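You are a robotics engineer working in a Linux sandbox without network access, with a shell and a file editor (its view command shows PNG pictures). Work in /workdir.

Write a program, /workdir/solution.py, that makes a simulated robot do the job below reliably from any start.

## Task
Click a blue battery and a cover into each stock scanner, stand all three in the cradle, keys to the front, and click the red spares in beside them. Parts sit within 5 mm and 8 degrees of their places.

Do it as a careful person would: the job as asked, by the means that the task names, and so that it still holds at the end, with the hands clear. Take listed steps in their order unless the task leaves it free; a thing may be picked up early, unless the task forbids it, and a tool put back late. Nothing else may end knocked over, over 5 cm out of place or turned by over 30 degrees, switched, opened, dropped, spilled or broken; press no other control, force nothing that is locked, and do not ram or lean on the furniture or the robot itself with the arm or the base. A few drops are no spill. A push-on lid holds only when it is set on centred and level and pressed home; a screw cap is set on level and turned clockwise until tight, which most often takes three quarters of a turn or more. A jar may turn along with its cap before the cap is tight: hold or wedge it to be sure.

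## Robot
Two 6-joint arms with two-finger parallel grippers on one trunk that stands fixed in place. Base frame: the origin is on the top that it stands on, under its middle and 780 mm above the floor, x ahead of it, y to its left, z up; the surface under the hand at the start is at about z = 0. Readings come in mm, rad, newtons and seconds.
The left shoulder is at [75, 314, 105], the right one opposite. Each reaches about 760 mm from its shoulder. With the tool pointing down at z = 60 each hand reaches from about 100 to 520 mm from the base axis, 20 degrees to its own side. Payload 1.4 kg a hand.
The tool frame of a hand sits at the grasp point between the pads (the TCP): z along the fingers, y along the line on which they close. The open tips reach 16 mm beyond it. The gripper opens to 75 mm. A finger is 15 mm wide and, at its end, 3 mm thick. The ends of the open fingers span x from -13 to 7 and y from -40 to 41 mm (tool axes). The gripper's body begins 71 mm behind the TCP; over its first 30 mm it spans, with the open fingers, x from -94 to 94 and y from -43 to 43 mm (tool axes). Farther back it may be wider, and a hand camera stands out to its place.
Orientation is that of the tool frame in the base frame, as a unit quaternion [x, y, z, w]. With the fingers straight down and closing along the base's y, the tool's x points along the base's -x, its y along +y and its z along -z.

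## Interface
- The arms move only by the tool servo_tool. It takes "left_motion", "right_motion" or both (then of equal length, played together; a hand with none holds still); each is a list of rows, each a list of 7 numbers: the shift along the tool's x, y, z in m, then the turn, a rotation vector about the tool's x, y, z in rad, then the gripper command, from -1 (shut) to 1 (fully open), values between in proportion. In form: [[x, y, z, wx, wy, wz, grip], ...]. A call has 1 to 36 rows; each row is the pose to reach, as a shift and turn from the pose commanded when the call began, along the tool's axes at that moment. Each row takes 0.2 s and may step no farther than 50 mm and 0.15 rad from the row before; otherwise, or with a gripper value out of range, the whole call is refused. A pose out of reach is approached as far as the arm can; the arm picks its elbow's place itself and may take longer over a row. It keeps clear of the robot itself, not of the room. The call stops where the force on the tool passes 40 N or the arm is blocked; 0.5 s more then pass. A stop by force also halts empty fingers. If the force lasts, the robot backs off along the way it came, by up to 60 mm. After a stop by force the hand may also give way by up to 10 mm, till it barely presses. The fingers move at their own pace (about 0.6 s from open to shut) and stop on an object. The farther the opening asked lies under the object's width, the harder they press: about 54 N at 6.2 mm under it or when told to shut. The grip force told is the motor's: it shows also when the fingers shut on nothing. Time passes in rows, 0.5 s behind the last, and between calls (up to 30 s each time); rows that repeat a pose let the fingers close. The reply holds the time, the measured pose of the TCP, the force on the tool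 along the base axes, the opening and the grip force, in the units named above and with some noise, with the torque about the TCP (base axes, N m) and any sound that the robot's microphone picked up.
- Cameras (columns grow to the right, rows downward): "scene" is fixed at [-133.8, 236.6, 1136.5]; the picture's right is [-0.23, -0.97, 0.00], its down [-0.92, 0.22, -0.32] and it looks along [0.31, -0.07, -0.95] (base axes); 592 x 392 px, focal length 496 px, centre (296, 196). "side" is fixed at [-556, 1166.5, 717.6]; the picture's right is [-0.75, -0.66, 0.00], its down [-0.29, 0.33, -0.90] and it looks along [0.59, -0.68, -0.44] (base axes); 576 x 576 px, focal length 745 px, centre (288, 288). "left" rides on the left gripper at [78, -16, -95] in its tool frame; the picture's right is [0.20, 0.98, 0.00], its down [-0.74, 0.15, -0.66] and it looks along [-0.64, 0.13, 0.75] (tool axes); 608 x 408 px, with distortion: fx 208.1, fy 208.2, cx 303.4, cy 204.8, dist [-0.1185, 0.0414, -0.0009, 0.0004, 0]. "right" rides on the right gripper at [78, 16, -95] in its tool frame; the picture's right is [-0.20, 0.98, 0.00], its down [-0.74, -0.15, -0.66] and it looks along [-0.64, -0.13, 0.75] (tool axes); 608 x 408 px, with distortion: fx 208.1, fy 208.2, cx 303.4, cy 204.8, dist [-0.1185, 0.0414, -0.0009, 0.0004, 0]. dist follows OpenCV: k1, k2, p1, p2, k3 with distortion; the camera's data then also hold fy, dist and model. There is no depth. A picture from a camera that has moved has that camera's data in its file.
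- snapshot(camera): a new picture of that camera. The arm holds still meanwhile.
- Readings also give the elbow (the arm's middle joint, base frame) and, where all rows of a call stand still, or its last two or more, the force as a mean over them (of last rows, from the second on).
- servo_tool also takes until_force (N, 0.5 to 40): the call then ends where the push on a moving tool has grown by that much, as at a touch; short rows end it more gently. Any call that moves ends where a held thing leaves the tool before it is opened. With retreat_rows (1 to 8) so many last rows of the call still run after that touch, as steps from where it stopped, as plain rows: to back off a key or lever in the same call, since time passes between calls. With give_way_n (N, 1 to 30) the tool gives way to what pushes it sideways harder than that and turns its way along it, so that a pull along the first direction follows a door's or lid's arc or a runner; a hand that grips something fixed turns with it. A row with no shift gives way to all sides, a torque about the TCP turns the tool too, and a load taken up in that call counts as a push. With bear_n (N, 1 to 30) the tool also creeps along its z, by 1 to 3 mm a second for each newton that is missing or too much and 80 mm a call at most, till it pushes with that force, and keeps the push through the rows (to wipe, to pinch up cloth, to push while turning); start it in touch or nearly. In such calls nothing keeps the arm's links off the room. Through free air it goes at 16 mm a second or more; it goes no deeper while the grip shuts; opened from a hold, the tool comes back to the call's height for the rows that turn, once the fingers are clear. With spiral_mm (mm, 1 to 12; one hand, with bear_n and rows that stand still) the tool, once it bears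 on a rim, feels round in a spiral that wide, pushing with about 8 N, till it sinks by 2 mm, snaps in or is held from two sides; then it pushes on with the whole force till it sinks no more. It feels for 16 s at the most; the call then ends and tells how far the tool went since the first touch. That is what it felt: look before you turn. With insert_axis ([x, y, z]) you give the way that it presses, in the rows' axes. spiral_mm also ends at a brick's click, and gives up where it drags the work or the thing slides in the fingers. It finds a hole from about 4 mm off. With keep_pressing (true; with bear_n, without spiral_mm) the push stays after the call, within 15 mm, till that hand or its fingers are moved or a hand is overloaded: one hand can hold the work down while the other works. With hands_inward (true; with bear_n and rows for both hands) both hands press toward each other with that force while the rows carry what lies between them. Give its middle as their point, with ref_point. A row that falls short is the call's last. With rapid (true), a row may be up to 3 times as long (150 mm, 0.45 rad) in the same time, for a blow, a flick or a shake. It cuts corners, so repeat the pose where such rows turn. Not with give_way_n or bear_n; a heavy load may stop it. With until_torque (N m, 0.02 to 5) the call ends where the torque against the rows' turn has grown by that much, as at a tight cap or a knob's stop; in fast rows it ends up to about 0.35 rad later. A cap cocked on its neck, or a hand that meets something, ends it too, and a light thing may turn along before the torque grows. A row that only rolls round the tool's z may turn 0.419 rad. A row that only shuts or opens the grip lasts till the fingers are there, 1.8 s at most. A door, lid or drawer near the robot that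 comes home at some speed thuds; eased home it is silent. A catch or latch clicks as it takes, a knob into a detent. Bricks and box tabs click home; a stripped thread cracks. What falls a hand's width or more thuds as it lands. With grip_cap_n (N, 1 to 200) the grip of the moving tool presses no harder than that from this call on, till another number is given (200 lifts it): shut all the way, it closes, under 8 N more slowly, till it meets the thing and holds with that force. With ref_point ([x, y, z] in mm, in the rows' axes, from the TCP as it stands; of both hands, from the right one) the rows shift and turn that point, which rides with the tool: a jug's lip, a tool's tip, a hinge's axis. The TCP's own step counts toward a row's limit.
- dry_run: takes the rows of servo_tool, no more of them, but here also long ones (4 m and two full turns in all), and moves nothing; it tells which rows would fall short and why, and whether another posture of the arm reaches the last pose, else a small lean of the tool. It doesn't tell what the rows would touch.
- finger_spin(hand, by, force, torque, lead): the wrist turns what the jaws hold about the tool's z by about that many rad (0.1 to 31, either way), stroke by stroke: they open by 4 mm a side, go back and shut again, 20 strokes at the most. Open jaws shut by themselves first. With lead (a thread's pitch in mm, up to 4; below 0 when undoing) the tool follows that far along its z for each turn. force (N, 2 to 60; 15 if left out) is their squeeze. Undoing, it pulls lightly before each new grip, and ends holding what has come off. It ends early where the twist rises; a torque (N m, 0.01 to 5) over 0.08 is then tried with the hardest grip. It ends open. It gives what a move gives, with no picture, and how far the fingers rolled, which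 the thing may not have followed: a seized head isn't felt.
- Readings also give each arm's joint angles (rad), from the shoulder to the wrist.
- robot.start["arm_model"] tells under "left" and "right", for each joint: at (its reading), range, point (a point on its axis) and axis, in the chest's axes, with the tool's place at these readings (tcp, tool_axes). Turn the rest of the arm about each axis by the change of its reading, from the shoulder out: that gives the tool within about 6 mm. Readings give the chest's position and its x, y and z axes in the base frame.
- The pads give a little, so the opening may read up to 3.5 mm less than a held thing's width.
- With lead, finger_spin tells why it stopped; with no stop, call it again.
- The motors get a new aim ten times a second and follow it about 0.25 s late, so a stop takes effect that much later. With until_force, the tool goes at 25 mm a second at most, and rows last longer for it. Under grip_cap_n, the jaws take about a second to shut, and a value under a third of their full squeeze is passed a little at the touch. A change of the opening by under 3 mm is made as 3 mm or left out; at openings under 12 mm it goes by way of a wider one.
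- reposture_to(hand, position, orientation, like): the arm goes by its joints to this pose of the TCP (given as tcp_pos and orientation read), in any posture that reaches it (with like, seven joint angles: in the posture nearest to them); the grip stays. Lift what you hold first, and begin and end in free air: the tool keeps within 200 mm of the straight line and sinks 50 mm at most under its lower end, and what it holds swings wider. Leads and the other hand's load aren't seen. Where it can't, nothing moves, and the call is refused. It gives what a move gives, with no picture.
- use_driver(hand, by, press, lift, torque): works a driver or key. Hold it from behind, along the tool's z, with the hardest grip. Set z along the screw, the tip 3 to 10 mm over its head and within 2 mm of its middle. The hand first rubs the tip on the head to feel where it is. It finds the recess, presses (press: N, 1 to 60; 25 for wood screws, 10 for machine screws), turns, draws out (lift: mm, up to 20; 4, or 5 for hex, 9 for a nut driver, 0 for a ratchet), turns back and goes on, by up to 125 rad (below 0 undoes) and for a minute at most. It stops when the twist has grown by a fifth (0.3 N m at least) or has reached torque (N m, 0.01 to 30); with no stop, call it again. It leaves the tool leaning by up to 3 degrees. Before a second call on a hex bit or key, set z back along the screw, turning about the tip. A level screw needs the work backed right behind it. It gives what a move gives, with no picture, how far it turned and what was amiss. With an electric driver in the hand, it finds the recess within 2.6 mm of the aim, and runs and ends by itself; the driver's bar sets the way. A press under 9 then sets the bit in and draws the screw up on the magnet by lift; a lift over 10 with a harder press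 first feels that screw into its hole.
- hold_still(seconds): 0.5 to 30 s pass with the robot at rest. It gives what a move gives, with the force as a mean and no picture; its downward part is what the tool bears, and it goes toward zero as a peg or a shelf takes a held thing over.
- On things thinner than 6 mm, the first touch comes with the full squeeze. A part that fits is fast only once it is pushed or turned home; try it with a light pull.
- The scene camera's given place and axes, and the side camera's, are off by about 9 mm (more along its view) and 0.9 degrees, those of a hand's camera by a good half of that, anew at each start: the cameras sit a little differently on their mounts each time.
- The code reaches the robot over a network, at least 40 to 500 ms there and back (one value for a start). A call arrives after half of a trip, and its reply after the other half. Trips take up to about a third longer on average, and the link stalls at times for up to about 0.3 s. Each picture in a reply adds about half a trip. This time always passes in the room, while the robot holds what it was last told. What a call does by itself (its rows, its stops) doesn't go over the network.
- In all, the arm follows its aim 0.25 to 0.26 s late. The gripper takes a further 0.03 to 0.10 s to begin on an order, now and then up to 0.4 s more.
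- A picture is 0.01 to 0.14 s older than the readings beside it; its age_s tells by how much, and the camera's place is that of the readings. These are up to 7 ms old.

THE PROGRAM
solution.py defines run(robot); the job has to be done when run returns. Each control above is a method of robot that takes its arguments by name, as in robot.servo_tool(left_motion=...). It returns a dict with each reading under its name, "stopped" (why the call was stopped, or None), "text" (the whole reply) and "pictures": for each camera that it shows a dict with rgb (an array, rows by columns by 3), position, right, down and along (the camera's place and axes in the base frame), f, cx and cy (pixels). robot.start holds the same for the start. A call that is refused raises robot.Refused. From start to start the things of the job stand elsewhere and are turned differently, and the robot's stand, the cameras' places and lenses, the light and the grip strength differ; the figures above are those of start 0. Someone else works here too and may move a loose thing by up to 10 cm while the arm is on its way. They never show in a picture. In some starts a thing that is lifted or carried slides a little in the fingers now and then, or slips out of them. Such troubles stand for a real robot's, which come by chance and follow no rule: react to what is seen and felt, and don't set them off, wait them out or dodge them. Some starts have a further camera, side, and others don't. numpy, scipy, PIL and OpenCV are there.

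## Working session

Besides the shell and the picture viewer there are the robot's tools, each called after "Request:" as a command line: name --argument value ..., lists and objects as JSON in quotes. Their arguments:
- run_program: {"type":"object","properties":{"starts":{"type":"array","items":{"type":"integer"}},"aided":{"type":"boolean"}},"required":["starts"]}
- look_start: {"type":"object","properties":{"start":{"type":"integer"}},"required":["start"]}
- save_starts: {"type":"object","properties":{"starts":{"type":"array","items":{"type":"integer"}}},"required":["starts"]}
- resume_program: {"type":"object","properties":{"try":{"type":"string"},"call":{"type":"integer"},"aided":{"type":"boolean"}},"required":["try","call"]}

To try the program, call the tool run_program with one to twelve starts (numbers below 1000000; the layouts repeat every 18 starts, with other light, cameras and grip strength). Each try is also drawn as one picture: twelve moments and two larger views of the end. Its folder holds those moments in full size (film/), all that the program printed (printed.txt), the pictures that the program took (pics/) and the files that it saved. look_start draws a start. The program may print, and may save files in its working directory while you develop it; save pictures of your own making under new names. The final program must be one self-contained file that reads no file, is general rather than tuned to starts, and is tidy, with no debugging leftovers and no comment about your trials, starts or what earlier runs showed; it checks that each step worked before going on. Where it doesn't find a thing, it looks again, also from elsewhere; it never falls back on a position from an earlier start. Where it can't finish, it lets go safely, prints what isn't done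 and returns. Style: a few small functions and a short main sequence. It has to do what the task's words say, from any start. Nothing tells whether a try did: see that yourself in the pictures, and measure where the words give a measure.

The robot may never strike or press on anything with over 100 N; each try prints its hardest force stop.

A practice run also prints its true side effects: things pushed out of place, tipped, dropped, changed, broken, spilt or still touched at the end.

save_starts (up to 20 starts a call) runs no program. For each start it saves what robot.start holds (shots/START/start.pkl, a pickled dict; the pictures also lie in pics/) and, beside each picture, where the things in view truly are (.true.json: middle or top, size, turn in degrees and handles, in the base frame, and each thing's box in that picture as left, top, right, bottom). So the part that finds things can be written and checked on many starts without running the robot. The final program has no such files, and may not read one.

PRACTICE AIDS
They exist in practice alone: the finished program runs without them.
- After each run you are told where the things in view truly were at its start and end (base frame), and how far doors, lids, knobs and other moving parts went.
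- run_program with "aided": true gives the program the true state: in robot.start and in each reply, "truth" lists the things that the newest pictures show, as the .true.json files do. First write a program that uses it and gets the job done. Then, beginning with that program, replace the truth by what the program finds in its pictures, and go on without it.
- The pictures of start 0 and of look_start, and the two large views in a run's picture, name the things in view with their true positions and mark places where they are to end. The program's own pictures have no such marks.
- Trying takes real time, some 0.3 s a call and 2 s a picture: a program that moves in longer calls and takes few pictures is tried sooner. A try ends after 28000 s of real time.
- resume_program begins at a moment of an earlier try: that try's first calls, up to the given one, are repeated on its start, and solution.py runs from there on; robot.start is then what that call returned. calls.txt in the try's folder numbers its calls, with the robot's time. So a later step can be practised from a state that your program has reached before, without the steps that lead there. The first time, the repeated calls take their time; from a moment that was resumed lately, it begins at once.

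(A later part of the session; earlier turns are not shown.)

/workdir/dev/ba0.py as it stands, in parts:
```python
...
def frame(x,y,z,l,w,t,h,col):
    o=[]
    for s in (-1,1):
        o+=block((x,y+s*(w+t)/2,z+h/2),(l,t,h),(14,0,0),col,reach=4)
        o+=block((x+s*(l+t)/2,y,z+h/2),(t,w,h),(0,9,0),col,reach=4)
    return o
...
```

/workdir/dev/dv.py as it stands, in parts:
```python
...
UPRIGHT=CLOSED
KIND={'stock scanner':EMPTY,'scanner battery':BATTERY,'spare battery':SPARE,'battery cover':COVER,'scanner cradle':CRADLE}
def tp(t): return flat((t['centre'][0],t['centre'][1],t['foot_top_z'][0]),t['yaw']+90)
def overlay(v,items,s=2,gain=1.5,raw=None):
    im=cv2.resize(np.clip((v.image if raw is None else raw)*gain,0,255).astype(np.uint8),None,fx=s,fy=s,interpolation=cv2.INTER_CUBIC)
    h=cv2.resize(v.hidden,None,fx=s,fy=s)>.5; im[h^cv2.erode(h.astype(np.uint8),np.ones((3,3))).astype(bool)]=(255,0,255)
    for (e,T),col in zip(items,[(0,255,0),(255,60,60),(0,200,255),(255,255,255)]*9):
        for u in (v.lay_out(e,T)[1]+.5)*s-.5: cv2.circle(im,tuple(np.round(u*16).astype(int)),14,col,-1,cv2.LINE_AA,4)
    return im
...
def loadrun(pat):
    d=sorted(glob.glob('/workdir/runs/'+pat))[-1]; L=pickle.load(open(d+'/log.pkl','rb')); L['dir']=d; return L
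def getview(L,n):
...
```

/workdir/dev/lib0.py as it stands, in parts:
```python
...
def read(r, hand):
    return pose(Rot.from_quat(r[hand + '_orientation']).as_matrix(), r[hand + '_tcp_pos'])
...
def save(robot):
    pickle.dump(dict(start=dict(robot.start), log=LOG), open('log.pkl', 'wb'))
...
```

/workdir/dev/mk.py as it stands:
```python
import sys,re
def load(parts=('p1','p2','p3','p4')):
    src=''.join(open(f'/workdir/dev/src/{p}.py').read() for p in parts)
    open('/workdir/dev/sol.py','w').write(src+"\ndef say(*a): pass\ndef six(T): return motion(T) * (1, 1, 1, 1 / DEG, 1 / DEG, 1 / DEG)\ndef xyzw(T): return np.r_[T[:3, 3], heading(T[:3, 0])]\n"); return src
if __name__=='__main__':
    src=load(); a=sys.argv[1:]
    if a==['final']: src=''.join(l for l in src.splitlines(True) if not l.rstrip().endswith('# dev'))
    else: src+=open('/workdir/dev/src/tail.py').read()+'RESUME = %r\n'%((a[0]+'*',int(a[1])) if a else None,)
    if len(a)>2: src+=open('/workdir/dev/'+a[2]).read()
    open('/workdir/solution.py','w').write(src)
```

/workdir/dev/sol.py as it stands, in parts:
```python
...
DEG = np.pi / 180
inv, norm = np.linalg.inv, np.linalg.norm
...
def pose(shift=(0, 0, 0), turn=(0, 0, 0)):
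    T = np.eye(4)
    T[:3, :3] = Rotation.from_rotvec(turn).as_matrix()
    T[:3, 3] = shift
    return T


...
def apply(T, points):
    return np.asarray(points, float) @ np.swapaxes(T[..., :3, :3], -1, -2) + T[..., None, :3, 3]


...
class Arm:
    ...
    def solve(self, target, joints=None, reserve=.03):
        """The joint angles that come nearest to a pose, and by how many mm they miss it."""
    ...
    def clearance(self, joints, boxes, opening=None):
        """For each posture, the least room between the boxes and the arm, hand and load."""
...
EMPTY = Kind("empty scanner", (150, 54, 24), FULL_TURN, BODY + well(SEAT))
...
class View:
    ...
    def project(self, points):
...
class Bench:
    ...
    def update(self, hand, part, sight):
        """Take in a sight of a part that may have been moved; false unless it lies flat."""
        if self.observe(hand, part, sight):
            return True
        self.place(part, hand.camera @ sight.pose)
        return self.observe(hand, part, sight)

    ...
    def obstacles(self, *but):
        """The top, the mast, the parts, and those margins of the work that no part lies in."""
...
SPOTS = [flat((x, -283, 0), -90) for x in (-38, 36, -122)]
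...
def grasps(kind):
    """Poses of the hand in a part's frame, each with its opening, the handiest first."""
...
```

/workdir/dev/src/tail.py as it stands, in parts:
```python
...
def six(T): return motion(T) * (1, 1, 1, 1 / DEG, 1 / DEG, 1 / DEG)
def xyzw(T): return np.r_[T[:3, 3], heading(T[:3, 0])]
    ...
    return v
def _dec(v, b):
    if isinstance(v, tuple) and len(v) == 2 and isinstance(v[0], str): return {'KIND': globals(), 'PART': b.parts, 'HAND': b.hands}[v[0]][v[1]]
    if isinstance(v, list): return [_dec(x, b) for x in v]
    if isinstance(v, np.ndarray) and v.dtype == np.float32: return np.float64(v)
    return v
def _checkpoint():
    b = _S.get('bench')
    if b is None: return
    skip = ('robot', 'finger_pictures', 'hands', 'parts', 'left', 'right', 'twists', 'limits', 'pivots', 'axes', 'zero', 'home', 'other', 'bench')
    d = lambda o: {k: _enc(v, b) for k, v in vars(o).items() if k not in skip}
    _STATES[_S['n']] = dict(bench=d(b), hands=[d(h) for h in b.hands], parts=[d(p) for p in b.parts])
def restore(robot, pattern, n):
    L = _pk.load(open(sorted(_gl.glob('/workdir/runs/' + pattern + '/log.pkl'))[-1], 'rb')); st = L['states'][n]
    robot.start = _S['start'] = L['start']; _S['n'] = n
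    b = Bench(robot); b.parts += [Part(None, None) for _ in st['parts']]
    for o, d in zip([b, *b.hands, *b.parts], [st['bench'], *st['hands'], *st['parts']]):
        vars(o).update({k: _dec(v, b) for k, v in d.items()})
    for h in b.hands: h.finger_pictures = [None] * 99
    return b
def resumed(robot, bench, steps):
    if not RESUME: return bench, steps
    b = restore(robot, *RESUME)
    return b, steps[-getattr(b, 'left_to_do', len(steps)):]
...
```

```bash
cd /workdir/dev; cat >> dv.py <<'EOF'
def offline(pat,n,pics=False):
    """the bench as it was after call n"""
    import sol,re
    src=open('/workdir/dev/src/tail.py').read()
    ns=dict(vars(sol)); import pickle as _pk, glob as _gl
    ns.update(_pk=_pk,_gl=_gl,_S={})
    exec(src[src.index('def _dec('):src.index('def _checkpoint')]+src[src.index('def restore('):src.index('def resumed')],ns)
    return ns['restore'](types.SimpleNamespace(),pat,n)
def why(b,hand,target,opening,*but):
    j,miss=hand.solve(target,reserve=.09); bx=b.obstacles(*but)[1:]
    c=[hand.clearance(j,[x],opening) for x in bx]; k=int(np.argmin(c))
    return 'miss %.1f'%miss,j.round(2),'room %.1f'%c[k],bx[k][0][:3,3].round(),bx[k][1]
EOF
cat > t38.py <<'EOF'
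from dv import *
for r,n,k in (('024_start0',53,1),('024_start8',35,0),('024_start11',40,1)):
    b=offline(r,n); print(r,xyzw(b.frame),b.left.offsets/DEG); goal=b.frame@SPOTS[k]; print(xyzw(goal), b.left.limits.T)
    for g,o in grasps(EMPTY)[:8]:
        print(six(g)[[0,2]],[why(b,b.left,pose(h*Z)@goal@g,o)[:4] for h in (0,45)])
EOF
python3 t38.py | sed 's/array//g' | cut -c1-260
```

```text
024_start0 [248.88 272.28   7.74   0.22] [ 0.08  0.87 -0.57 -0.23  0.74  0.16]
[285.95 -10.58   7.74 -89.78] [[-2.58 -1.54  0.03 -1.54  0.03 -2.06]
 [ 3.02  2.06  3.05  1.54  3.11  2.06]]
[ 0. 18.] [('miss 0.0', ([ 1.  ,  0.62,  1.4 ,  1.12,  1.57, -0.56]), 'room 0.5', ([220., -11.,  21.])), ('miss 0.0', ([ 1.  ,  0.6 ,  1.26,  1.28,  1.57, -0.56]), 'room 22.4', ([220., -11.,  21.]))]
[ 0. 18.] [('miss 72.3', ([0.7 , 0.4 , 1.77, 0.99, 1.44, 1.97]), 'room -16.1', ([476., 269.,  98.])), ('miss 72.3', ([0.7 , 0.36, 1.65, 1.16, 1.44, 1.97]), 'room 6.4', ([476., 269.,  98.]))]
[-20.  18.] [('miss 0.0', ([ 0.98,  0.56,  1.51,  1.08,  1.57, -0.59]), 'room 0.5', ([220., -11.,  21.])), ('miss 0.0', ([ 0.98,  0.53,  1.37,  1.24,  1.57, -0.59]), 'room 22.4', ([220., -11.,  21.]))]
[-20.  18.] [('miss 65.3', ([0.66, 0.34, 1.85, 0.97, 1.45, 1.97]), 'room -12.0', ([476., 269.,  98.])), ('miss 65.3', ([0.66, 0.29, 1.73, 1.14, 1.45, 1.97]), 'room 10.5', ([476., 269.,  98.]))]
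[20. 18.] [('miss 0.0', ([ 1.03,  0.69,  1.28,  1.16,  1.57, -0.54]), 'room 0.6', ([220., -11.,  21.])), ('miss 0.0', ([ 1.03,  0.68,  1.13,  1.33,  1.57, -0.54]), 'room 22.4', ([220., -11.,  21.]))]
[20. 18.] [('miss 78.8', ([0.73, 0.46, 1.68, 1.02, 1.43, 1.97]), 'room -18.7', ([476., 269.,  98.])), ('miss 78.8', ([0.73, 0.42, 1.56, 1.19, 1.43, 1.97]), 'room 2.6', ([476., 269.,  98.]))]
[ 0.  18.5] [('miss 0.0', ([ 0.96,  0.48,  1.6 ,  0.91,  1.47, -0.6 ]), 'room 0.5', ([220., -11.,  21.])), ('miss 0.0', ([ 0.96,  0.45,  1.47,  1.08,  1.47, -0.6 ]), 'room 22.6', ([220., -11.,  21.]))]
[ 0.  18.5] [('miss 82.7', ([0.74, 0.48, 1.63, 1.13, 1.56, 1.97]), 'room -15.4', ([476., 269.,  98.])), ('miss 82.7', ([0.74, 0.44, 1.5 , 1.3 , 1.56, 1.97]), 'room 7.1', ([476., 269.,  98.]))]
024_start8 [252.91 272.14   8.79   1.02] [-0.18  0.62 -0.36 -1.23  0.93  1.23]
[219.97 -11.49   8.79 -88.98] [[-2.58 -1.54  0.03 -1.54  0.03 -2.06]
 [ 3.02  2.06  3.05  1.54  3.11  2.06]]
[ 0. 18.] [('miss 0.0', ([ 1.15,  0.5 ,  1.58,  1.05,  1.57, -0.41]), 'room 60.3', ([254., 272.,  30.])), ('miss 0.0', ([ 1.15,  0.47,  1.45,  1.22,  1.57, -0.41]), 'room 93.8', ([254., 272.,  30.]))]
[ 0. 18.] [('miss 92.2', ([0.77, 0.27, 1.96, 0.95, 1.39, 1.99]), 'room 11.3', ([254., 272.,  30.])), ('miss 92.2', ([0.77, 0.21, 1.84, 1.12, 1.39, 1.99]), 'room 40.7', ([254., 272.,  30.]))]
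[-20.  18.] [('miss 0.0', ([ 1.12,  0.44,  1.69,  1.02,  1.57, -0.43]), 'room 58.7', ([254., 272.,  30.])), ('miss 0.0', ([ 1.12,  0.4 ,  1.56,  1.19,  1.57, -0.43]), 'room 73.8', ([254., 272.,  30.]))]
[-20.  18.] [('miss 85.2', ([0.73, 0.2 , 2.04, 0.93, 1.4 , 1.99]), 'room 5.3', ([254., 272.,  30.])), ('miss 85.2', ([0.73, 0.15, 1.92, 1.11, 1.4 , 1.99]), 'room 26.8', ([254., 272.,  30.]))]
[20. 18.] [('miss 0.0', ([ 1.17,  0.57,  1.47,  1.09,  1.57, -0.39]), 'room 66.7', ([254., 272.,  30.])), ('miss 0.0', ([ 1.17,  0.55,  1.34,  1.26,  1.57, -0.39]), 'room 94.3', ([-25.,   0., 450.]))]
[20. 18.] [('miss 98.6', ([0.8 , 0.34, 1.87, 0.97, 1.38, 1.99]), 'room 20.0', ([254., 272.,  30.])), ('miss 98.6', ([0.8 , 0.29, 1.75, 1.14, 1.38, 1.99]), 'room 55.4', ([254., 272.,  30.]))]
[ 0.  18.5] [('miss 0.0', ([ 1.11,  0.36,  1.78,  0.85,  1.5 , -0.43]), 'room 42.9', ([254., 272.,  30.])), ('miss 0.0', ([ 1.11,  0.32,  1.65,  1.02,  1.5 , -0.43]), 'room 87.9', ([254., 272.,  30.]))]
[ 0.  18.5] [('miss 102.6', ([0.81, 0.35, 1.82, 1.09, 1.5 , 1.99]), 'room 19.9', ([254., 272.,  30.])), ('miss 102.6', ([0.81, 0.3 , 1.7 , 1.26, 1.5 , 1.99]), 'room 43.2', ([254., 272.,  30.]))]
024_start11 [256.18 268.84   8.58  -0.48] [ 0.03 -0.02 -0.36 -3.36  0.28  0.93]
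[289.82 -14.45   8.58 -90.48] [[-2.58 -1.54  0.03 -1.54  0.03 -2.06]
 [ 3.02  2.06  3.05  1.54  3.11  2.06]]
[ 0. 18.] [('miss 0.0', ([ 1.  ,  0.64,  1.37,  1.13,  1.57, -0.58]), 'room -0.9', ([225., -13.,  24.])), ('miss 0.0', ([ 1.  ,  0.62,  1.22,  1.3 ,  1.57, -0.58]), 'room 20.5', ([225., -13.,  24.]))]
[ 0. 18.] [('miss 68.4', ([0.71, 0.42, 1.73, 1.  , 1.45, 1.99]), 'room -0.2', ([492., 238.,  98.])), ('miss 68.4', ([0.71, 0.38, 1.61, 1.17, 1.45, 1.99]), 'room 22.3', ([492., 238.,  98.]))]
[-20.  18.] [('miss 0.0', ([ 0.97,  0.58,  1.47,  1.09,  1.57, -0.6 ]), 'room -0.9', ([225., -13.,  24.])), ('miss 0.0', ([ 0.97,  0.55,  1.34,  1.26,  1.57, -0.6 ]), 'room 20.5', ([225., -13.,  24.]))]
[-20.  18.] [('miss 61.5', ([0.67, 0.36, 1.82, 0.98, 1.46, 1.99]), 'room 3.0', ([492., 238.,  98.])), ('miss 61.5', ([0.67, 0.31, 1.69, 1.15, 1.46, 1.99]), 'room 25.5', ([492., 238.,  98.]))]
[20. 18.] [('miss 0.0', ([ 1.03,  0.71,  1.25,  1.18,  1.57, -0.55]), 'room -0.9', ([225., -13.,  24.])), ('miss 0.0', ([ 1.03,  0.7 ,  1.09,  1.35,  1.57, -0.55]), 'room 20.5', ([225., -13.,  24.]))]
[20. 18.] [('miss 74.8', ([0.74, 0.48, 1.65, 1.03, 1.44, 1.99]), 'room -3.1', ([492., 238.,  98.])), ('miss 74.8', ([0.74, 0.44, 1.52, 1.2 , 1.44, 1.99]), 'room 19.4', ([492., 238.,  98.]))]
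[ 0.  18.5] [('miss 0.0', ([ 0.96,  0.5 ,  1.57,  0.93,  1.47, -0.61]), 'room -0.9', ([225., -13.,  24.])), ('miss 0.0', ([ 0.96,  0.47,  1.44,  1.09,  1.47, -0.61]), 'room 20.7', ([225., -13.,  24.]))]
[ 0.  18.5] [('miss 78.8', ([0.75, 0.5 , 1.59, 1.15, 1.56, 1.99]), 'room 1.0', ([492., 238.,  98.])), ('miss 78.8', ([0.75, 0.46, 1.46, 1.31, 1.56, 1.99]), 'room 23.5', ([492., 238.,  98.]))]
```

```bash
cd /workdir/dev; for s in 9 12; do echo == $s; awk '/STEP add_spare/{f=1} f' ../runs/024_start$s/dev.txt | grep -v "^\[[0-9]*\]   obs \|note\|MAP\|bear_n.*| $\|until_force" | cut -c1-170 | sed 's/stopped in row//; s/(right hand)//' | sed -n 1,62p; done
```

```text
== 9
[535] STEP add_spare
[539] locate red spare 0.97
[541] track red spare 0.94
[544] grasp red spare [   0.     0.    27.  -127.3  127.3    0. ] [-0.3 -0.4  0.4  0.3 -0.  -0.1]
[546] inhand red spare 0.92 [ 0.7  0.4  0.4 -0.9 -0.1 -0. ] 0.93 [ 0.6  1.6 -1.3 -0.9 -0.4  0. ]
[548] inhand red spare 0.88 [ 0.7  0.5  0.4 -0.9  0.   0.1] 0.98 [ 0.8  1.1 -0.7 -1.2 -0.6 -0.4]
[550] inhand red spare 0.88 [ 0.6  0.6  0.2 -0.9  0.   0.2] 0.94 [ 0.6  1.6 -1.4 -1.  -0.1 -0.1]
[553] put [-0.6  0.4  2.1  0.1 -0.  -0.2]
[556] locate red spare 0.98
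[559] locate red spare 1.00
[562] track red spare 0.96
[565] grasp red spare [   0.     0.    28.8 -107.3  107.3   33.8] [-0.3  0.5  0.2  0.  -0.1  0.2]
[567] inhand red spare 0.86 [-0.2  0.2  0.8 -0.   0.3  0. ] 0.90 [-0.1  2.   0.2  0.5  0.1 -0.3]
[569] inhand red spare 0.73 [-0.2  0.3  0.7 -0.2  0.3 -0.5] 0.85 [-0.   2.6 -0.1  0.2 -0.2 -1.1]
[571] inhand red spare 0.71 [-0.2  0.2  0.8 -0.1 -0.2 -0.2] 0.89 [ -1.5   3.8  -8.2 -22.3  -0.3  -0.8]
[571] locate cradle 0.79
[577] inhand red spare 0.86 [-0.1  0.   0.1 -0.2 -0.3 -0.3] 0.75 [ 1.  -1.5  0.2 -0.6 -0.  -0.6]
[577] track cradle 0.77
[577] TRUE red spare true-est [ 1.4 -9.2  6.7] tilt 22 dyaw 2 est [-0.3  0.2 41.6 -0.2 -0.5  0.7]
[582] inhand red spare 0.89 [-0.7  0.   0.2 -0.1 -0.3 -0.3] 0.93 [-0.9  3.2 -0.1  0.7 -0.5 -0.8]
[582] track cradle 0.71
[582] TRUE red spare true-est [  2.  -10.1   5.9] tilt 23 dyaw 1 est [ 0.   0.2 20.4  0.6  0.2  0.1]
[586] inhand red spare 0.86 [-0.4  0.   0.1  0.1 -0.4  0. ] 0.87 [ 1.3 -5.4  7.1 22.7  0.6  0.6]
[586] track cradle 0.62
[586] TRUE red spare true-est [  1.7 -10.2   6.3] tilt 22 dyaw 1 est [ 2.4  0.2  9.   0.4 -0.4  0.3]
[587] over [ 0.4 -0.1  7.8  0.2  0.1 -0.1]
[588] touch [ 0.7  1.3  3.9  0.3  0.  -0.1]
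[589]     right t=903 {'bear_n': 8, 'spiral_mm': 4} p [253.0, 170.7, 45.9] F [0.3, 0.8, 1.1] w 55.0 | the right tool went since the first touch: [-4.9, 8.6, -7.3] / stopp
[589] spiral [-0.2 13.  -0.9  5.  -0.7 -1.7]
[590] pressed [ 0.1 16.8 -1.9  6.3 -0.9 -1.4]
[591]     right t=913 {'bear_n': 10, 'spiral_mm': 3} p [254.3, 168.2, 53.9] F [-0.9, -2.6, 6.7] w 55.0 | the right tool went since the first touch: [3.1, -7.8, 9.4] / sto
[591] spiral [ 1.1 12.5 10.3 10.3 -0.7 -3. ]
[592]     right t=916 {'bear_n': 22} p [256.1, 168.0, 54.8] F [0.5, -1.1, 3.3] w 55.0 |  12 : the arm was blocked (hand on something outside); t
[592] pressed [ 2.8 12.4 11.4 10.7 -0.3 -3.6]
[593]     right t=920 {'bear_n': 30} p [257.5, 167.1, 55.6] F [-0.5, -4.1, 10.8] w 55.0 |  12 : the arm was blocked (hand on something outside);
[593] pressed [ 4.1 11.8 12.7 11.4  0.2 -4.2]
[597] inhand red spare 0.00 [-0.4 -0.   0.3  0.   0.3 -0.2] 0.58 [-0.2  2.4  4.9  5.2 -1.3 -1.2]
[597] locate cradle 0.95
[600] inhand red spare 0.38 [ 0.4 -0.  -0.1  0.1  0.4 -0.6] 0.36 [ -4.5  19.7 -18.1   5.5   1.9   2.2]
[600] track cradle 0.86
[600] TRUE red spare true-est [  2.2 -12.1   3.8] tilt 6 dyaw 2 est [ 0.8  0.1 45.5 -0.1  0.1 -0.1]
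[603] inhand red spare 0.27 [ 0.6 -0.  -0.   0.   0.4 -0.3] 0.43 [  0.8  27.5 -16.4   1.5  -0.6  -1.3]
[603] track cradle 0.81
[603] TRUE red spare true-est [  2.4 -11.7   4.6] tilt 6 dyaw 2 est [ 0.6 -0.3 18.7 -0.2  0.1  0.1]
[609] inhand red spare 0.43 [ 1.2 -0.  -0.1  0.4  0.4 -0.3] 0.41 [ 0.7 27.2 -3.8  9.6  0.6 -0. ]
[609] track cradle 0.50
[609] TRUE red spare true-est [  2.3 -12.5   3.3] tilt 6 dyaw 2 est [ 0.7 -0.5  9.  -0.1  0.   0.4]
[612] over [ 0.3  0.2  8.5  0.1  0.1 -0.2]
[613] touch [ 3.   4.6  3.5  1.3 -1.1  0.2]
[614]     right t=958 {'bear_n': 8, 'spiral_mm': 4} p [250.8, 109.3, 42.2] F [0.2, 0.3, 7.0] w 55.2 | the right tool went since the first touch: [-5.9, 6.4, -4.2]
[614] spiral [-1.9 12.7 -1.6  4.4 -1.9  1.2]
[615] pressed [-2.5 15.8 -2.4  5.8 -1.9  1.1]
[616]     right t=977 {'bear_n': 10, 'spiral_mm': 3} p [254.5, 108.9, 41.2] F [-5.1, -3.4, 11.4] w 55.2 | the right tool went since the first touch: [1.0, -2.3, -0.5]
[616] spiral [ 1.5 12.  -2.8  3.9  0.  -0.9]
[617] pressed [ 0.7 12.4 -8.7  5.   0.6 -1. ]
[618]     right t=981 {'bear_n': 30} p [251.3, 111.3, 41.4] F [-3.2, -9.1, 10.6] w 55.2 |  4 : the force on the tool passed its limit at 44 N (t
[618] pressed [-2.9 15.7 -1.   7.2  1.8 -0.4]
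[620] TROUBLE the red spare does not click
[620] STEP add_spare
[623] inhand red spare 0.55 [ 1.  -0.   2.8  0.2 -0.2 -0.3] 0.39 [ 0.7  1.6  2.6  1.  -0.4 -2.6]
[623] locate cradle 0.70
[626] inhand red spare 0.27 [ 0.5 -0.   2.8  0.3  0.1 -0.4] 0.42 [ 2.4 13.1  1.2  4.6  0.1 -0.6]
== 12
[612] STEP add_spare
[616] locate red spare 1.00
[619] track red spare 0.94
[624] grasp red spare [   0.     0.    27.  -127.3  127.3    0. ] [-0.5 -0.5  0.7  0.2  0.2 -0.1]
[626] inhand red spare 0.90 [ 0.7  0.5  0.4 -0.9  0.   0.2] 0.91 [ 0.8  2.  -1.5 -0.6 -0.5 -0.2]
[628] inhand red spare 0.79 [ 0.7  0.5  0.4 -1.  -0.   0.3] 0.94 [ 0.8  2.  -1.7 -0.8 -0.7 -0.5]
[630] inhand red spare 0.92 [ 0.   0.2 -0.1  0.1  0.1  0. ] 0.92 [-0.1  0.6 -0.6  0.4  0.1  0.1]
[633] put [ 0.2 -1.7 -0.5 -0.2 -0.2 -0.5]
[636] locate red spare 1.00
[639] locate red spare 0.94
[642] track red spare 0.96
[645] grasp red spare [   0.     0.    28.8 -107.3  107.3   33.8] [ 0.1  0.6  0.1  0.1  0.  -0.2]
[647] inhand red spare 0.84 [-0.3  0.1  0.8  0.1  0.1  0.1] 0.87 [-0.2  1.8  0.2  0.6 -0.2 -0.6]
[649] inhand red spare 0.84 [-0.2  0.2  0.8 -0.2 -0.2 -0. ] 0.85 [-0.2  2.7 -0.2  0.5 -0.3 -0.6]
[651] inhand red spare 0.73 [-0.2  0.2  0.8  0.1 -0.5  0.1] 0.86 [ -1.6   3.8  -8.3 -22.3  -0.3  -0.8]
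[651] locate cradle 0.82
[657] inhand red spare 0.67 [-0.2  0.1  0.8  0.2 -0.  -0.1] 0.93 [ -1.4   2.4  -7.7 -22.6  -0.5  -1.1]
[657] track cradle 0.74
[657] TRUE red spare true-est [ 0.9 -4.9  8.2] tilt 1 dyaw 0 est [ -1.9   2.2  34.8 -22.8   0.2  -1.1]
[663] inhand red spare 0.89 [-0.2  0.   0.1 -0.2 -0.3 -0.1] 0.86 [-0.3  0.9  0.1 -0.1 -0.3 -0.3]
[663] track cradle 0.74
[663] TRUE red spare true-est [ 1.8 -9.1  5.5] tilt 22 dyaw 2 est [ 0.3  1.  18.8 -0.4 -0.2  0.3]
[669] inhand red spare 0.75 [ 0.7 -0.   0.1  0.1 -0.2 -0. ] 0.75 [ 0.7 -1.   0.1 -0.1 -0.1 -0.1]
[669] track cradle 0.64
[669] TRUE red spare true-est [ 0.6 -7.5  5.9] tilt 22 dyaw 1 est [ 1.4 -0.5  9.4  0.2  0.2 -0.2]
[672] over [-0.4  0.2  7.9  0.2  0.3 -0.2]
[673] touch [ 2.7  6.4  3.9  1.5 -1.   0.2]
[674]     right t=1210 {'bear_n': 8, 'spiral_mm': 4} p [253.4, 174.5, 53.8] F [-2.6, 3.2, 6.2] w 55.1 | the right tool went since the first touch: [-1.2, 1.5, -1.1]
[674] spiral [ 5.4  9.8  2.9  6.8 -2.8  3.2]
[675] pressed [ 6.7 11.6  2.   7.7 -3.2  3.4]
[676]     right t=1230 {'bear_n': 10, 'spiral_mm': 3} p [250.8, 177.9, 52.4] F [-0.9, -0.5, 7.4] w 55.1 | the right tool went since the first touch: [-1.8, 1.5, -1.5]
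[676] spiral [ 2.7 13.1  1.4  6.6 -3.8  5.5]
[677] pressed [ 2.2 13.5 -0.1  7.2 -3.7  6.1]
[678] pressed [ 3.6 11.1 -7.8  6.7 -3.3  5.1]
[682] inhand red spare 0.00 [-0.3 -0.  -0.3  0.   0.1 -0.1] 0.44 [ 1.1 -8.1  7.5 13.2  0.2 -0.4]
[682] locate cradle 0.89
[688] inhand red spare 0.00 [ 0.1 -0.  -0.3  0.1 -0.1  0. ] 0.57 [ 1.5 -7.1  7.5 14.7 -0.2  0.4]
[688] track cradle 0.85
[688] TRUE red spare true-est [ 0.1  0.5 -0.5] tilt 16 dyaw 1 est [ 1.9 -8.1 52.1 14.5 -0.1  0.4]
[694] inhand red spare 0.64 [-0.3 -0.2 -0.   0.7  0.6  0.1] 0.87 [-0.2  1.4  0.   3.2  0.3 -0.2]
[694] track cradle 0.50
[694] TRUE red spare true-est [ 0.4 -0.9 -0.4] tilt 2 dyaw 1 est [-1.4  2.4 18.7  3.3  0.2 -0.5]
[698] inhand red spare 0.85 [-0.   0.  -0.   0.  -0.2 -0.4] 0.82 [-0.1  0.9 -0.3  0.3 -0.4 -0.9]
[698] track cradle 0.40
[698] TRUE red spare true-est [ 0.9 -0.5  0.3] tilt 2 dyaw 1 est [ 0.1 -0.5  9.   0.   0.  -0.6]
[701] over [-0.3  0.3  7.6 -0.1  0.2  0.2]
[702] touch [-0.9  0.2  3.   0.1  0.4 -0.1]
[703]     right t=1283 {'bear_n': 8, 'spiral_mm': 4} p [246.8, 122.1, 47.1] F [-2.0, -5.9, 6.9] w 55.1 | the right tool went since the first touch: [0.2, 1.5, -1.0]
[703] spiral [-1.2  3.  -0.5 -1.1  0.5 -2. ]
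[704] pressed [-2.   3.3 -1.3 -0.9  0.8 -1.8]
[705]     right t=1303 {'bear_n': 10, 'spiral_mm': 3} p [243.8, 120.2, 46.0] F [1.3, -1.4, 8.1] w 55.1 | the right tool went since the first touch: [-2.0, -1.6, -0.3]
[705] spiral [-2.7  2.5 -0.8  2.5 -3.  -2.4]
[706]     right t=1306 {'bear_n': 22} p [243.8, 120.1, 41.9] F [2.1, -11.3, 21.7] w 55.1 | heard: snap
[706] pressed [-3.1  2.8 -4.9  3.4 -2.  -2.8]
[709] STEP add_spare
[713] locate red spare 0.96
[717] track red spare 0.92
[720] grasp red spare [   0.     0.    28.8 -107.3  107.3   33.8] [-0.2  0.1  0.8  0.3 -0.2  0.1]
[722] inhand red spare 0.56 [ 0.2  0.1  0.4 -0.2  0.4  0. ] 0.89 [ -1.1   7.3 -10.3 -21.7  -1.2  -1.2]
[724] inhand red spare 0.89 [-0.2  0.5  0.2 -0.6  0.2 -0.1] 0.86 [ 0.  -0.4  0.3 -1.1  0.3 -0.4]
[726] inhand red spare 0.61 [-0.1 -0.  -0.1 -0.   0.1 -0.4] 0.68 [ 0.3 -1.3 -0.1 -0.3 -0.  -1.4]
[726] locate cradle 0.77
```

```bash
cd /workdir/dev; cat > t39.py <<'EOF'
# zoomed overlays of in-hand fits: t39.py RUN n...
from dv import *
import sys
L=loadrun(sys.argv[1]); ims=[]
for n in map(int,sys.argv[2:]):
    v=getview(L,n); st=L['states'][n-1]; h=st['hands'][v.side=='right']; k=st['parts'][h['load'][1]]['kind'][1]
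    fs=[e for e in L['log'] if e['name']=='fit' and e['pic'][0]==n and e['kind']==k]; m=len(globals()[k].looks)
    a=max(fs[:m],key=lambda e:e['share']); b=max(fs[m:],key=lambda e:e['share'])
    c=v.project(apply(a['T'],[globals()[k].size*Z/2]))[0].astype(int); s=4; w=80
    for e in (a,b):
        im=overlay(v,[(globals()[k].looks[e['look']],e['T'])],s=s,gain=1.6,raw=v.raw.astype(float))
        ims.append(im[(c[1]-50)*s:(c[1]+50)*s,(c[0]-w)*s:(c[0]+w)*s])
Image.fromarray(np.vstack([np.hstack(ims[i:i+2]) for i in range(0,len(ims),2)])).save('/tmp/a.png')
EOF
rm -f /tmp/a.png; python3 t39.py 024_start12 649 657 722
```

```text
(no output)
```

View /tmp/a.png

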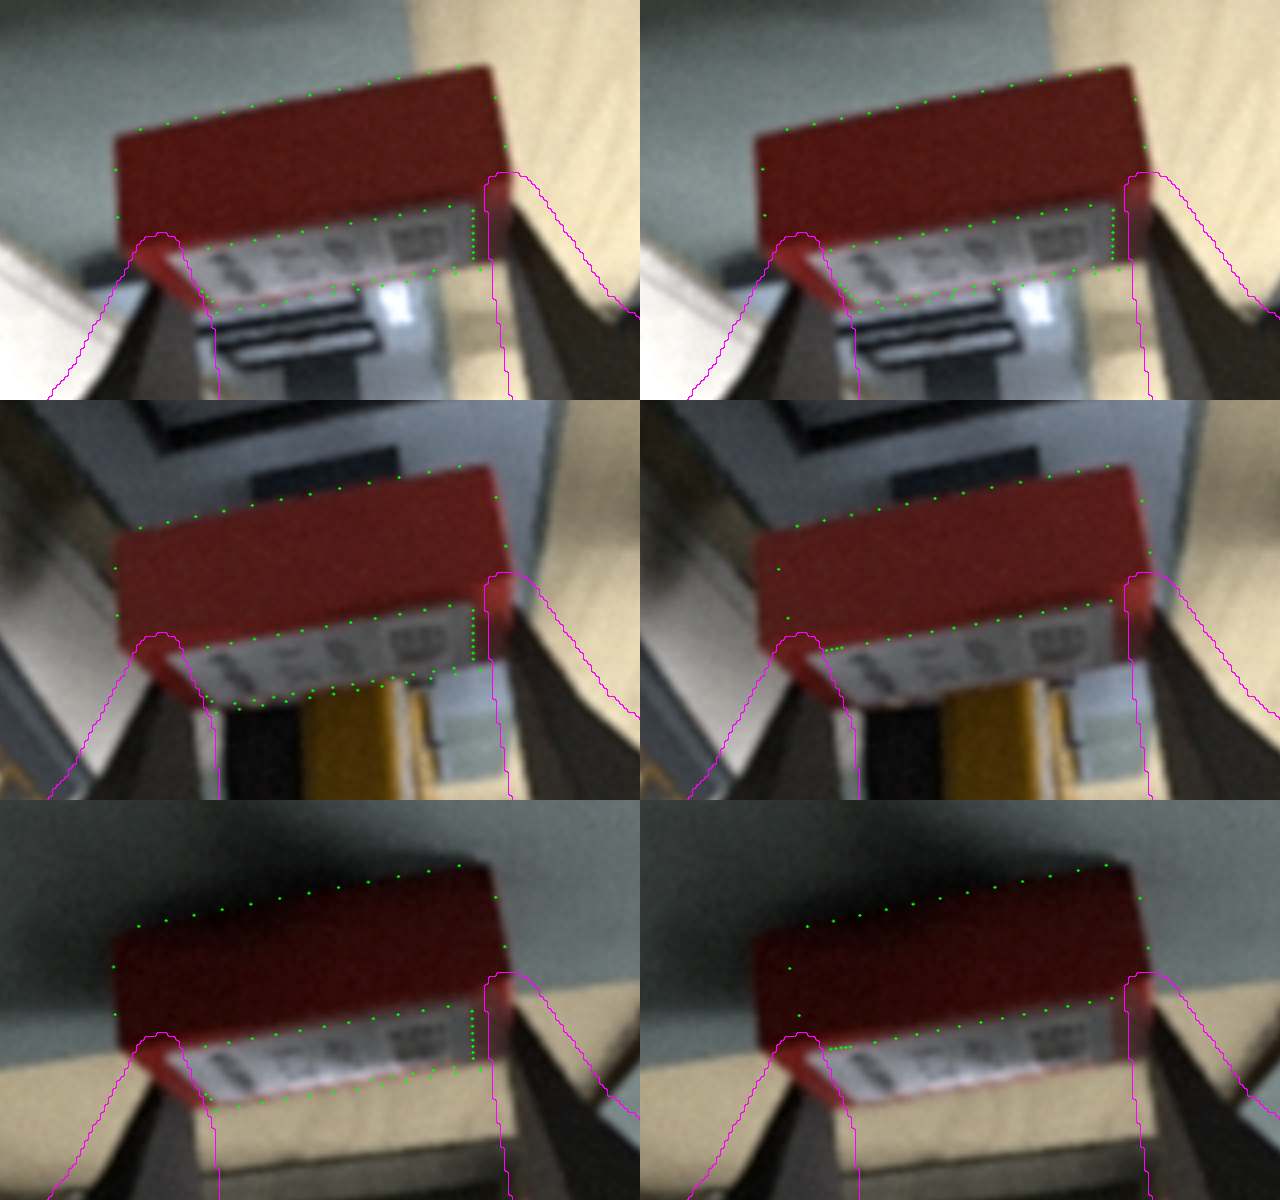

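```bash
cd /workdir/dev; for s in 7 10 5; do echo == $s; awk '/STEP add_spare/{f=1} f' ../runs/024_start$s/dev.txt | grep "TRUE\|STEP\|TROUBLE\|grasp\|touch \|pressed\|spiral \[\|snap\|left the" | cut -c1-130 | sed 's/stopped in row//; s/(right hand)//; s/red spare//' | awk '/TRUE/{l=$0;next} {if(l)print l; l=""; print}' | sed -n 1,34p; done
```

```text
== 7
[535] STEP add_spare
[545] grasp  [   0.     0.    27.  -127.3  127.3    0. ] [ 0.8  0.2 -0.1 -0.1  0.1 -0.2]
[569] grasp  [   0.     0.    28.8 -107.3  107.3   33.8] [0.3 0.8 0.5 0.1 0.  0.1]
[589] TRUE  true-est [0.2 0.7 0.3] tilt 0 dyaw 0 est [-0.1  1.4  9.   0.2 -0.2 -0. ]
[592] touch [-0.3  0.3  0.6  0.1 -0.1 -0.2]
[593] pressed [-1.   0.7 -1.4  1.1 -0.1 -0. ]
[594] spiral [-1.4  0.8 -1.3  0.   0.2  0.7]
[595]     right t=1021 {'bear_n': 22} p [250.9, 168.4, 42.5] F [-1.5, -8.9, 22.6] w 55.1 | heard: snap
[595] pressed [-2.1  0.9 -4.1  1.   0.1  0.2]
[598] STEP add_spare
[609] grasp  [   0.     0.    28.  -116.4  116.4   20.5] [ 0.3  0.2 -0.4  0.   0.  -0.1]
[625] TRUE  true-est [ 0.2 -0.2 -1. ] tilt 1 dyaw 1 est [0.7 1.5 9.3 1.4 0.3 0.7]
[631] touch [-0.6 -1.1  5.9 -0.2  0.2 -0.1]
[632] spiral [-2.3 -1.9  3.   0.7 -0.4  2.1]
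[633] pressed [-2.9 -0.3 -0.6  1.6 -0.6  2.1]
[634] spiral [-3.1  0.1  0.2  0.1 -0.2  1.3]
[635] pressed [-3.6 -0.5 -2.1  0.4 -0.4  1.8]
[636] pressed [-5.5 -2.5 -9.2  0.6 -0.1  1.8]
[638] TROUBLE the  does not click
[639] STEP add_spare
[657] TRUE  true-est [  1.7 -14.1   7.5] tilt 22 dyaw 2 est [ 1.5  1.1  7.8 -0.1 -0.7  0.3]
[660] touch [ 0.6  0.4  1.   0.3  0.1 -0.1]
[661] pressed [ 0.8  5.2 -0.6  2.2 -0.3  0.1]
[662] spiral [-2.1 -3.3 -3.5  3.2 -2.   4.7]
[663] pressed [-2.9 -3.1 -9.9  4.2 -2.2  4.8]
[664] pressed [-2.4  1.2 -1.7  6.7 -2.3  4.9]
[666] TROUBLE the  does not click
[666] STEP add_spare
[683] TRUE  true-est [ 0.2 -3.   0.4] tilt 13 dyaw 2 est [ 0.8 -2.7 14.2 13.9  0.   0.4]
[689] touch [ 0.3  1.6  4.9  0.5 -0.2  0.1]
[690]     right t=1188 {'bear_n': 8, 'spiral_mm': 4} p [252.4, 106.3, 39.6] F [-1.7, -3.2, -0.1] w 55.1 | the right tool went sinc
[690] spiral [-0.4  4.3 -0.3  1.2 -0.4 -0.6]
[693] STEP clear_away
[694] STEP clear_away
== 10
[615] STEP add_spare
[626] grasp  [  0.    0.   28.8 107.3 107.3 -33.8] [-0.3  0.5  0.8  0.3  0.   0.1]
[631]     right t=1257 {} p [268.7, 152.8, 143.5] F [0.1, 1.3, 1.1] w 0.0 | heard: thud /  24 : the held
[631] TROUBLE the  is not in the fingers
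[633] STEP add_spare
[649] TROUBLE the  cannot be found
[649] STEP add_spare
[661] grasp  [   0.     0.    28.8 -107.3  107.3   33.8] [ 0.2 -0.8  0.5  0.2 -0.1 -0. ]
[678] TRUE  true-est [  1.7 -12.4   6.3] tilt 21 dyaw 1 est [ 1.4 -0.6  9.   0.1 -0.5 -0.1]
[681] touch [0.3 0.8 2.8 0.  0.4 0.1]
[682] spiral [ 3.6  1.2  0.2  4.9  0.2 -1.3]
[683] pressed [ 3.2  1.6 -1.   5.5  0.4 -1. ]
[684] spiral [ 1.5 -2.  -2.5  5.  -1.1  1. ]
[685] pressed [ 0.7  0.6 -3.8  6.  -1.2  1.9]
[686] pressed [ 5.1  2.4 -1.   6.5 -1.  -0.2]
[702] TRUE  true-est [  1.9 -10.2   1.9] tilt 1 dyaw 2 est [ 1.2  0.3  8.4  0.7 -0.9 -0.3]
[708] touch [ 1.   6.2  2.6  1.6 -0.5  0.5]
[709] pressed [ 4.8 18.2  2.2  5.  -1.9  1.1]
[710] spiral [ 3.5 20.1  2.4  5.5 -2.3  2.6]
[711] pressed [ 3.5 33.3 -0.4 10.  -2.5  3. ]
[712] pressed [ 2.8 32.5 -4.  10.1 -2.3  3. ]
[714] TROUBLE the  does not click
[715] STEP add_spare
[729] TRUE  true-est [  1.5 -11.4   1.5] tilt 4 dyaw 3 est [ 0.6  1.6  8.8  0.8 -0.8 -0.2]
[733] touch [ 2.3  6.3  3.7  1.7 -0.9  0.2]
[734] spiral [-1.4  7.3  4.2  7.   1.7  7.5]
[735] pressed [-2.   7.1  3.8  7.2  2.1  7.8]
[736] spiral [-1.6  7.1  3.1  5.5 -0.5  4.6]
[737] pressed [-3.9 19.   1.  10.1  0.2  6.2]
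[738] pressed [-4.8 16.8 -6.5  9.8  0.4  6.3]
[758] TRUE  true-est [  1.9 -11.   -0.6] tilt 8 dyaw 2 est [ 0.1  0.   8.9  0.1  0.  -0. ]
[761] touch [-0.7  2.2  4.3  0.3  0.3  0.5]
[762] spiral [ 0.7  8.2  3.5  5.4 -1.  -0. ]
[763] pressed [-0.5 11.   0.7  6.7 -0.7  0.4]
== 5
[495] STEP add_spare
[505] grasp  [   0.     0.    27.  -127.3  127.3    0. ] [ 0.3 -0.5  0.4  0.1  0.  -0.1]
[526] grasp  [   0.     0.    28.8 -107.3  107.3   33.8] [ 0.1 -0.3 -0.3  0.3  0.2  0.1]
[550] TRUE  true-est [ 0.  -0.4  0.8] tilt 1 dyaw 0 est [ 0.9 -0.7  6.5 -0.1  0.3  0.3]
[556]     right t=910 {'until_force': 6} p [241.2, 187.2, 56.8] F [-0.5, -3.2, -1.8] w 55.1 | heard: snap /  2 (righ
[556] touch [ 0.5  1.3 -0.6  0.2  0.1  0.2]
[559] STEP add_spare
[569] grasp  [  0.   0.  27.   0. 180.   0.] [-0.2  0.6 -0.2 -0.  -0.2 -0.1]
[586] TRUE  true-est [1.  1.5 0.9] tilt 1 dyaw 0 est [ 1.1  0.6  6.4  0.3 -0.6  0.2]
[588] touch [-0.6  0.6 -0.1 -0.3  0.4 -0.1]
[589]     right t=960 {'bear_n': 14} p [238.7, 119.1, 48.0] F [-1.6, 2.6, 14.3] w 33.1 | heard: snap
[589] pressed [-0.6  0.5 -3.5 -0.6  0.8 -0. ]
[592] STEP clear_away
[593] STEP clear_away
```

```bash
cd /workdir/dev; grep -H "left the tool" ../runs/02[24]_*/dev.txt | sed 's/..\/runs\///; s/\/dev.txt//; s/stopped in.*//' | cut -c1-150; echo; for f in ../runs/024_*/dev.txt; do echo $f $(grep -c "obs REJ" $f) $(tail -1 $f); done
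```

```text
022_start2:[451]     left t=832 {} p [277.9, 154.9, 222.5] F [1.6, -0.3, 0.0] w 0.0 | 
022_start6:[605]     right t=989 {} p [311.3, -96.2, 151.5] F [1.0, 1.5, 0.2] w 0.0 | heard: thud / stops so far: 1, the hardest at 46 N / 
024_start0:[257]     left t=334 {} p [123.0, -11.4, 54.7] F [-0.5, 1.2, -0.1] w 0.0 | 
024_start10:[118]     right t=287 {} p [225.3, -133.4, 99.8] F [-1.3, -1.3, -1.6] w 0.0 | 
024_start10:[631]     right t=1257 {} p [268.7, 152.8, 143.5] F [0.1, 1.3, 1.1] w 0.0 | heard: thud / 
024_start8:[48]     left t=105 {} p [218.4, 563.1, 62.2] F [-0.2, -0.8, -0.2] w 0.0 | 
024_start8:[498]     left t=722 {} p [223.6, 549.3, 75.1] F [0.3, 0.0, 0.2] w 0.0 | 

../runs/024_start0/dev.txt 0 [654] cpu 89.044100787
../runs/024_start10/dev.txt 0 [838] cpu 134.951137589
../runs/024_start11/dev.txt 0 [716] cpu 85.562041327
../runs/024_start12/dev.txt 2 [806] cpu 96.050047632
../runs/024_start5/dev.txt 1 [595] cpu 74.02068307
../runs/024_start7/dev.txt 0 [695] cpu 81.160300901
../runs/024_start8/dev.txt 0 [502] cpu 67.39353129999999
../runs/024_start9/dev.txt 0 [883] cpu 98.80805248200001
```

```bash
cd /workdir/dev
python3 - <<'EOF'
from dv import *
for d in sorted(glob.glob('/workdir/runs/02[124]_*')):
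    L=loadrun(d.split('/')[-1]); out={}
    for e in L['log']:
        if e.get('truth'):
            sc=[t for t in e['truth'] if t['name']=='stock scanner']
            for t in e['truth']:
                if t['name']=='battery cover':
                    for s in sc:
                        if norm(np.subtract(s['centre'],t['centre']))<25 and t['centre'][2]<45 and s['tilt']<3: out[round(s['centre'][0]/40)]=round((t['yaw']-s['yaw'])%360)
    print(d[-12:],out)
for k in range(18):
    T=json.load(open(f'/workdir/shots/{k}/pics/000_scene.true.json')); T=T if isinstance(T,list) else T.get('things',T)
    print(k,[(*[int(x) for x in t['centre'][:2]],int(t['yaw'])) for t in T if t['name']=='battery cover'],[(*[int(x) for x in t['centre'][:2]],int(t['yaw'])) for t in T if t['name'] in('stock scanner','scanner cradle')])
EOF
```

```text
s/021_start4 {7: 181, 5: 180, 3: 180, 6: 180}
s/021_start6 {}
s/022_start1 {7: 180, 5: 179, 3: 180}
s/022_start2 {7: 180, 5: 180, 3: 359}
s/022_start3 {}
s/022_start6 {7: 181, 5: 180, 3: 180}
s/024_start0 {}
/024_start10 {7: 179, 5: 180, 3: 180}
/024_start11 {}
/024_start12 {7: 181, 5: 180, 3: 180}
s/024_start5 {7: 179, 5: 179, 3: 179}
s/024_start7 {7: 179, 5: 180, 3: 179}
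s/024_start8 {}
s/024_start9 {7: 179, 5: 181, 3: 180}
0 [(381, -245, -90), (467, -162, -90), (469, -245, -90)] [(425, 535, -88), (423, 635, -93), (204, 570, -84), (243, 270, -90)]
1 [(381, -295, -90), (467, -212, -90), (469, -295, -90)] [(425, 485, -88), (423, 585, -93), (207, 516, 53), (243, 220, -90)]
2 [(381, -245, -90), (486, -162, 119), (469, -245, -90)] [(425, 535, -88), (400, 636, -89), (252, 602, -4), (243, 270, -90)]
3 [(381, -245, -90), (467, -162, -90), (469, -245, -90)] [(425, 535, -88), (423, 635, -93), (263, 585, -89), (243, 270, -90)]
4 [(389, -243, 11), (482, -151, 27), (469, -245, -90)] [(425, 535, -88), (423, 635, -93), (208, 576, -149), (243, 270, -90)]
5 [(381, -245, -90), (467, -162, -90), (469, -245, -90)] [(425, 535, -88), (423, 635, -93), (203, 600, -48), (243, 270, -90)]
6 [(381, -245, -90), (467, -162, -90), (469, -245, -90)] [(425, 535, -88), (423, 635, -93), (263, 585, -89), (243, 270, -90)]
7 [(381, -245, -90), (468, -153, -36), (469, -245, -90)] [(425, 535, -88), (423, 635, -93), (263, 585, -89), (243, 270, -90)]
8 [(381, -245, -90), (467, -162, -90), (469, -245, -90)] [(425, 535, -88), (423, 635, -93), (213, 569, 115), (243, 270, -90)]
9 [(371, -243, 8), (467, -162, -90), (469, -245, -90)] [(425, 535, -88), (423, 635, -93), (217, 601, 53), (243, 270, -90)]
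10 [(381, -245, -90), (467, -162, -90), (469, -245, -90)] [(425, 535, -88), (423, 635, -93), (208, 593, -66), (243, 270, -90)]
11 [(381, -245, -90), (467, -162, -90), (469, -245, -90)] [(425, 535, -88), (375, 642, -84), (202, 600, 71), (243, 270, -90)]
12 [(381, -245, -90), (482, -173, -109), (469, -245, -90)] [(425, 535, -88), (423, 635, -93), (285, 583, 0), (243, 270, -90)]
13 [(381, -245, -90), (450, -157, -179), (469, -245, -90)] [(425, 535, -88), (423, 635, -93), (242, 568, 150), (243, 270, -90)]
14 [(381, -245, -90), (467, -162, -90), (469, -245, -90)] [(425, 535, -88), (423, 635, -93), (263, 585, -89), (243, 270, -90)]
15 [(381, -245, -90), (467, -162, -90), (469, -245, -90)] [(425, 535, -88), (423, 635, -93), (225, 590, -10), (243, 270, -90)]
16 [(381, -245, -90), (467, -162, -90), (469, -245, -90)] [(425, 535, -88), (423, 635, -93), (226, 572, -37), (243, 270, -90)]
17 [(381, -245, -90), (467, -162, -90), (469, -245, -90)] [(425, 535, -88), (423, 635, -93), (204, 595, -78), (243, 270, -90)]
```

```bash
cd /workdir/dev; cat > t40.py <<'EOF'
from dv import *
import sys
for d in sorted(glob.glob('/workdir/runs/'+sys.argv[1])):
    L=loadrun(d.split('/')[-1]); known=[]; path=[]
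    for e in L['log']:
        if e['name']=='servo_tool':
            for h in ('left','right'):
                if e['r'][h+'_grip_force']>20 or 'bear_n' in e['kw']: path.append((e['n'],np.array(e['r'][h+'_tcp_pos'])))
        if e.get('truth'):
            for t in e['truth']:
                if 'switch' in t['name'] or 'lid' in t['name']: continue
                c=np.array(t['centre']); same=[k for k in known if k[0]==t['name']]
                k=min(same,key=lambda k:norm(k[1]-c),default=None)
                if k is not None and norm(k[1]-c)<8: k[2]=e['n']; k[1]=c; continue
                near=any(norm(p-c)<110 for n,p in path if n>e['n']-14)
                if k is not None and not near and e['n']>20 and c[2]<45: print(d[-11:],e['n'],t['name'],c,t['yaw'],t['tilt'],'nearest before',k[1],'seen',k[2])
                known.append([t['name'],c,e['n']])
EOF
python3 t40.py '02[124]_*' | cut -c1-150 | head -30; grep -n "stand: \|not where" ../runs/024_start10/dev.txt
```

```text
/021_start4 45 stock scanner [327. 543.  21.] -88.0 0 nearest before [425. 535.  21.] seen 40
/022_start2 458 stock scanner [169. 120.  28.] -140.0 14 nearest before [210. -12.  21.] seen 387
/022_start2 458 scanner battery [158. 129.  40.] 40.0 14 nearest before [122.   4.  37.] seen 189
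/022_start2 458 battery cover [157. 129.  42.] 39.0 14 nearest before [122.   3.  38.] seen 371
/022_start6 610 spare battery [379. -43.  10.] 100.0 0 nearest before [ 381. -161.   18.] seen 602
024_start10 636 spare battery [295. 114.  30.] -89.0 28 nearest before [ 381. -160.   18.] seen 630
/024_start5 37 stock scanner [380. 608.  21.] -93.0 0 nearest before [423. 635.  21.] seen 33
405:[457] TROUBLE the scanner with cover is not where it was
```

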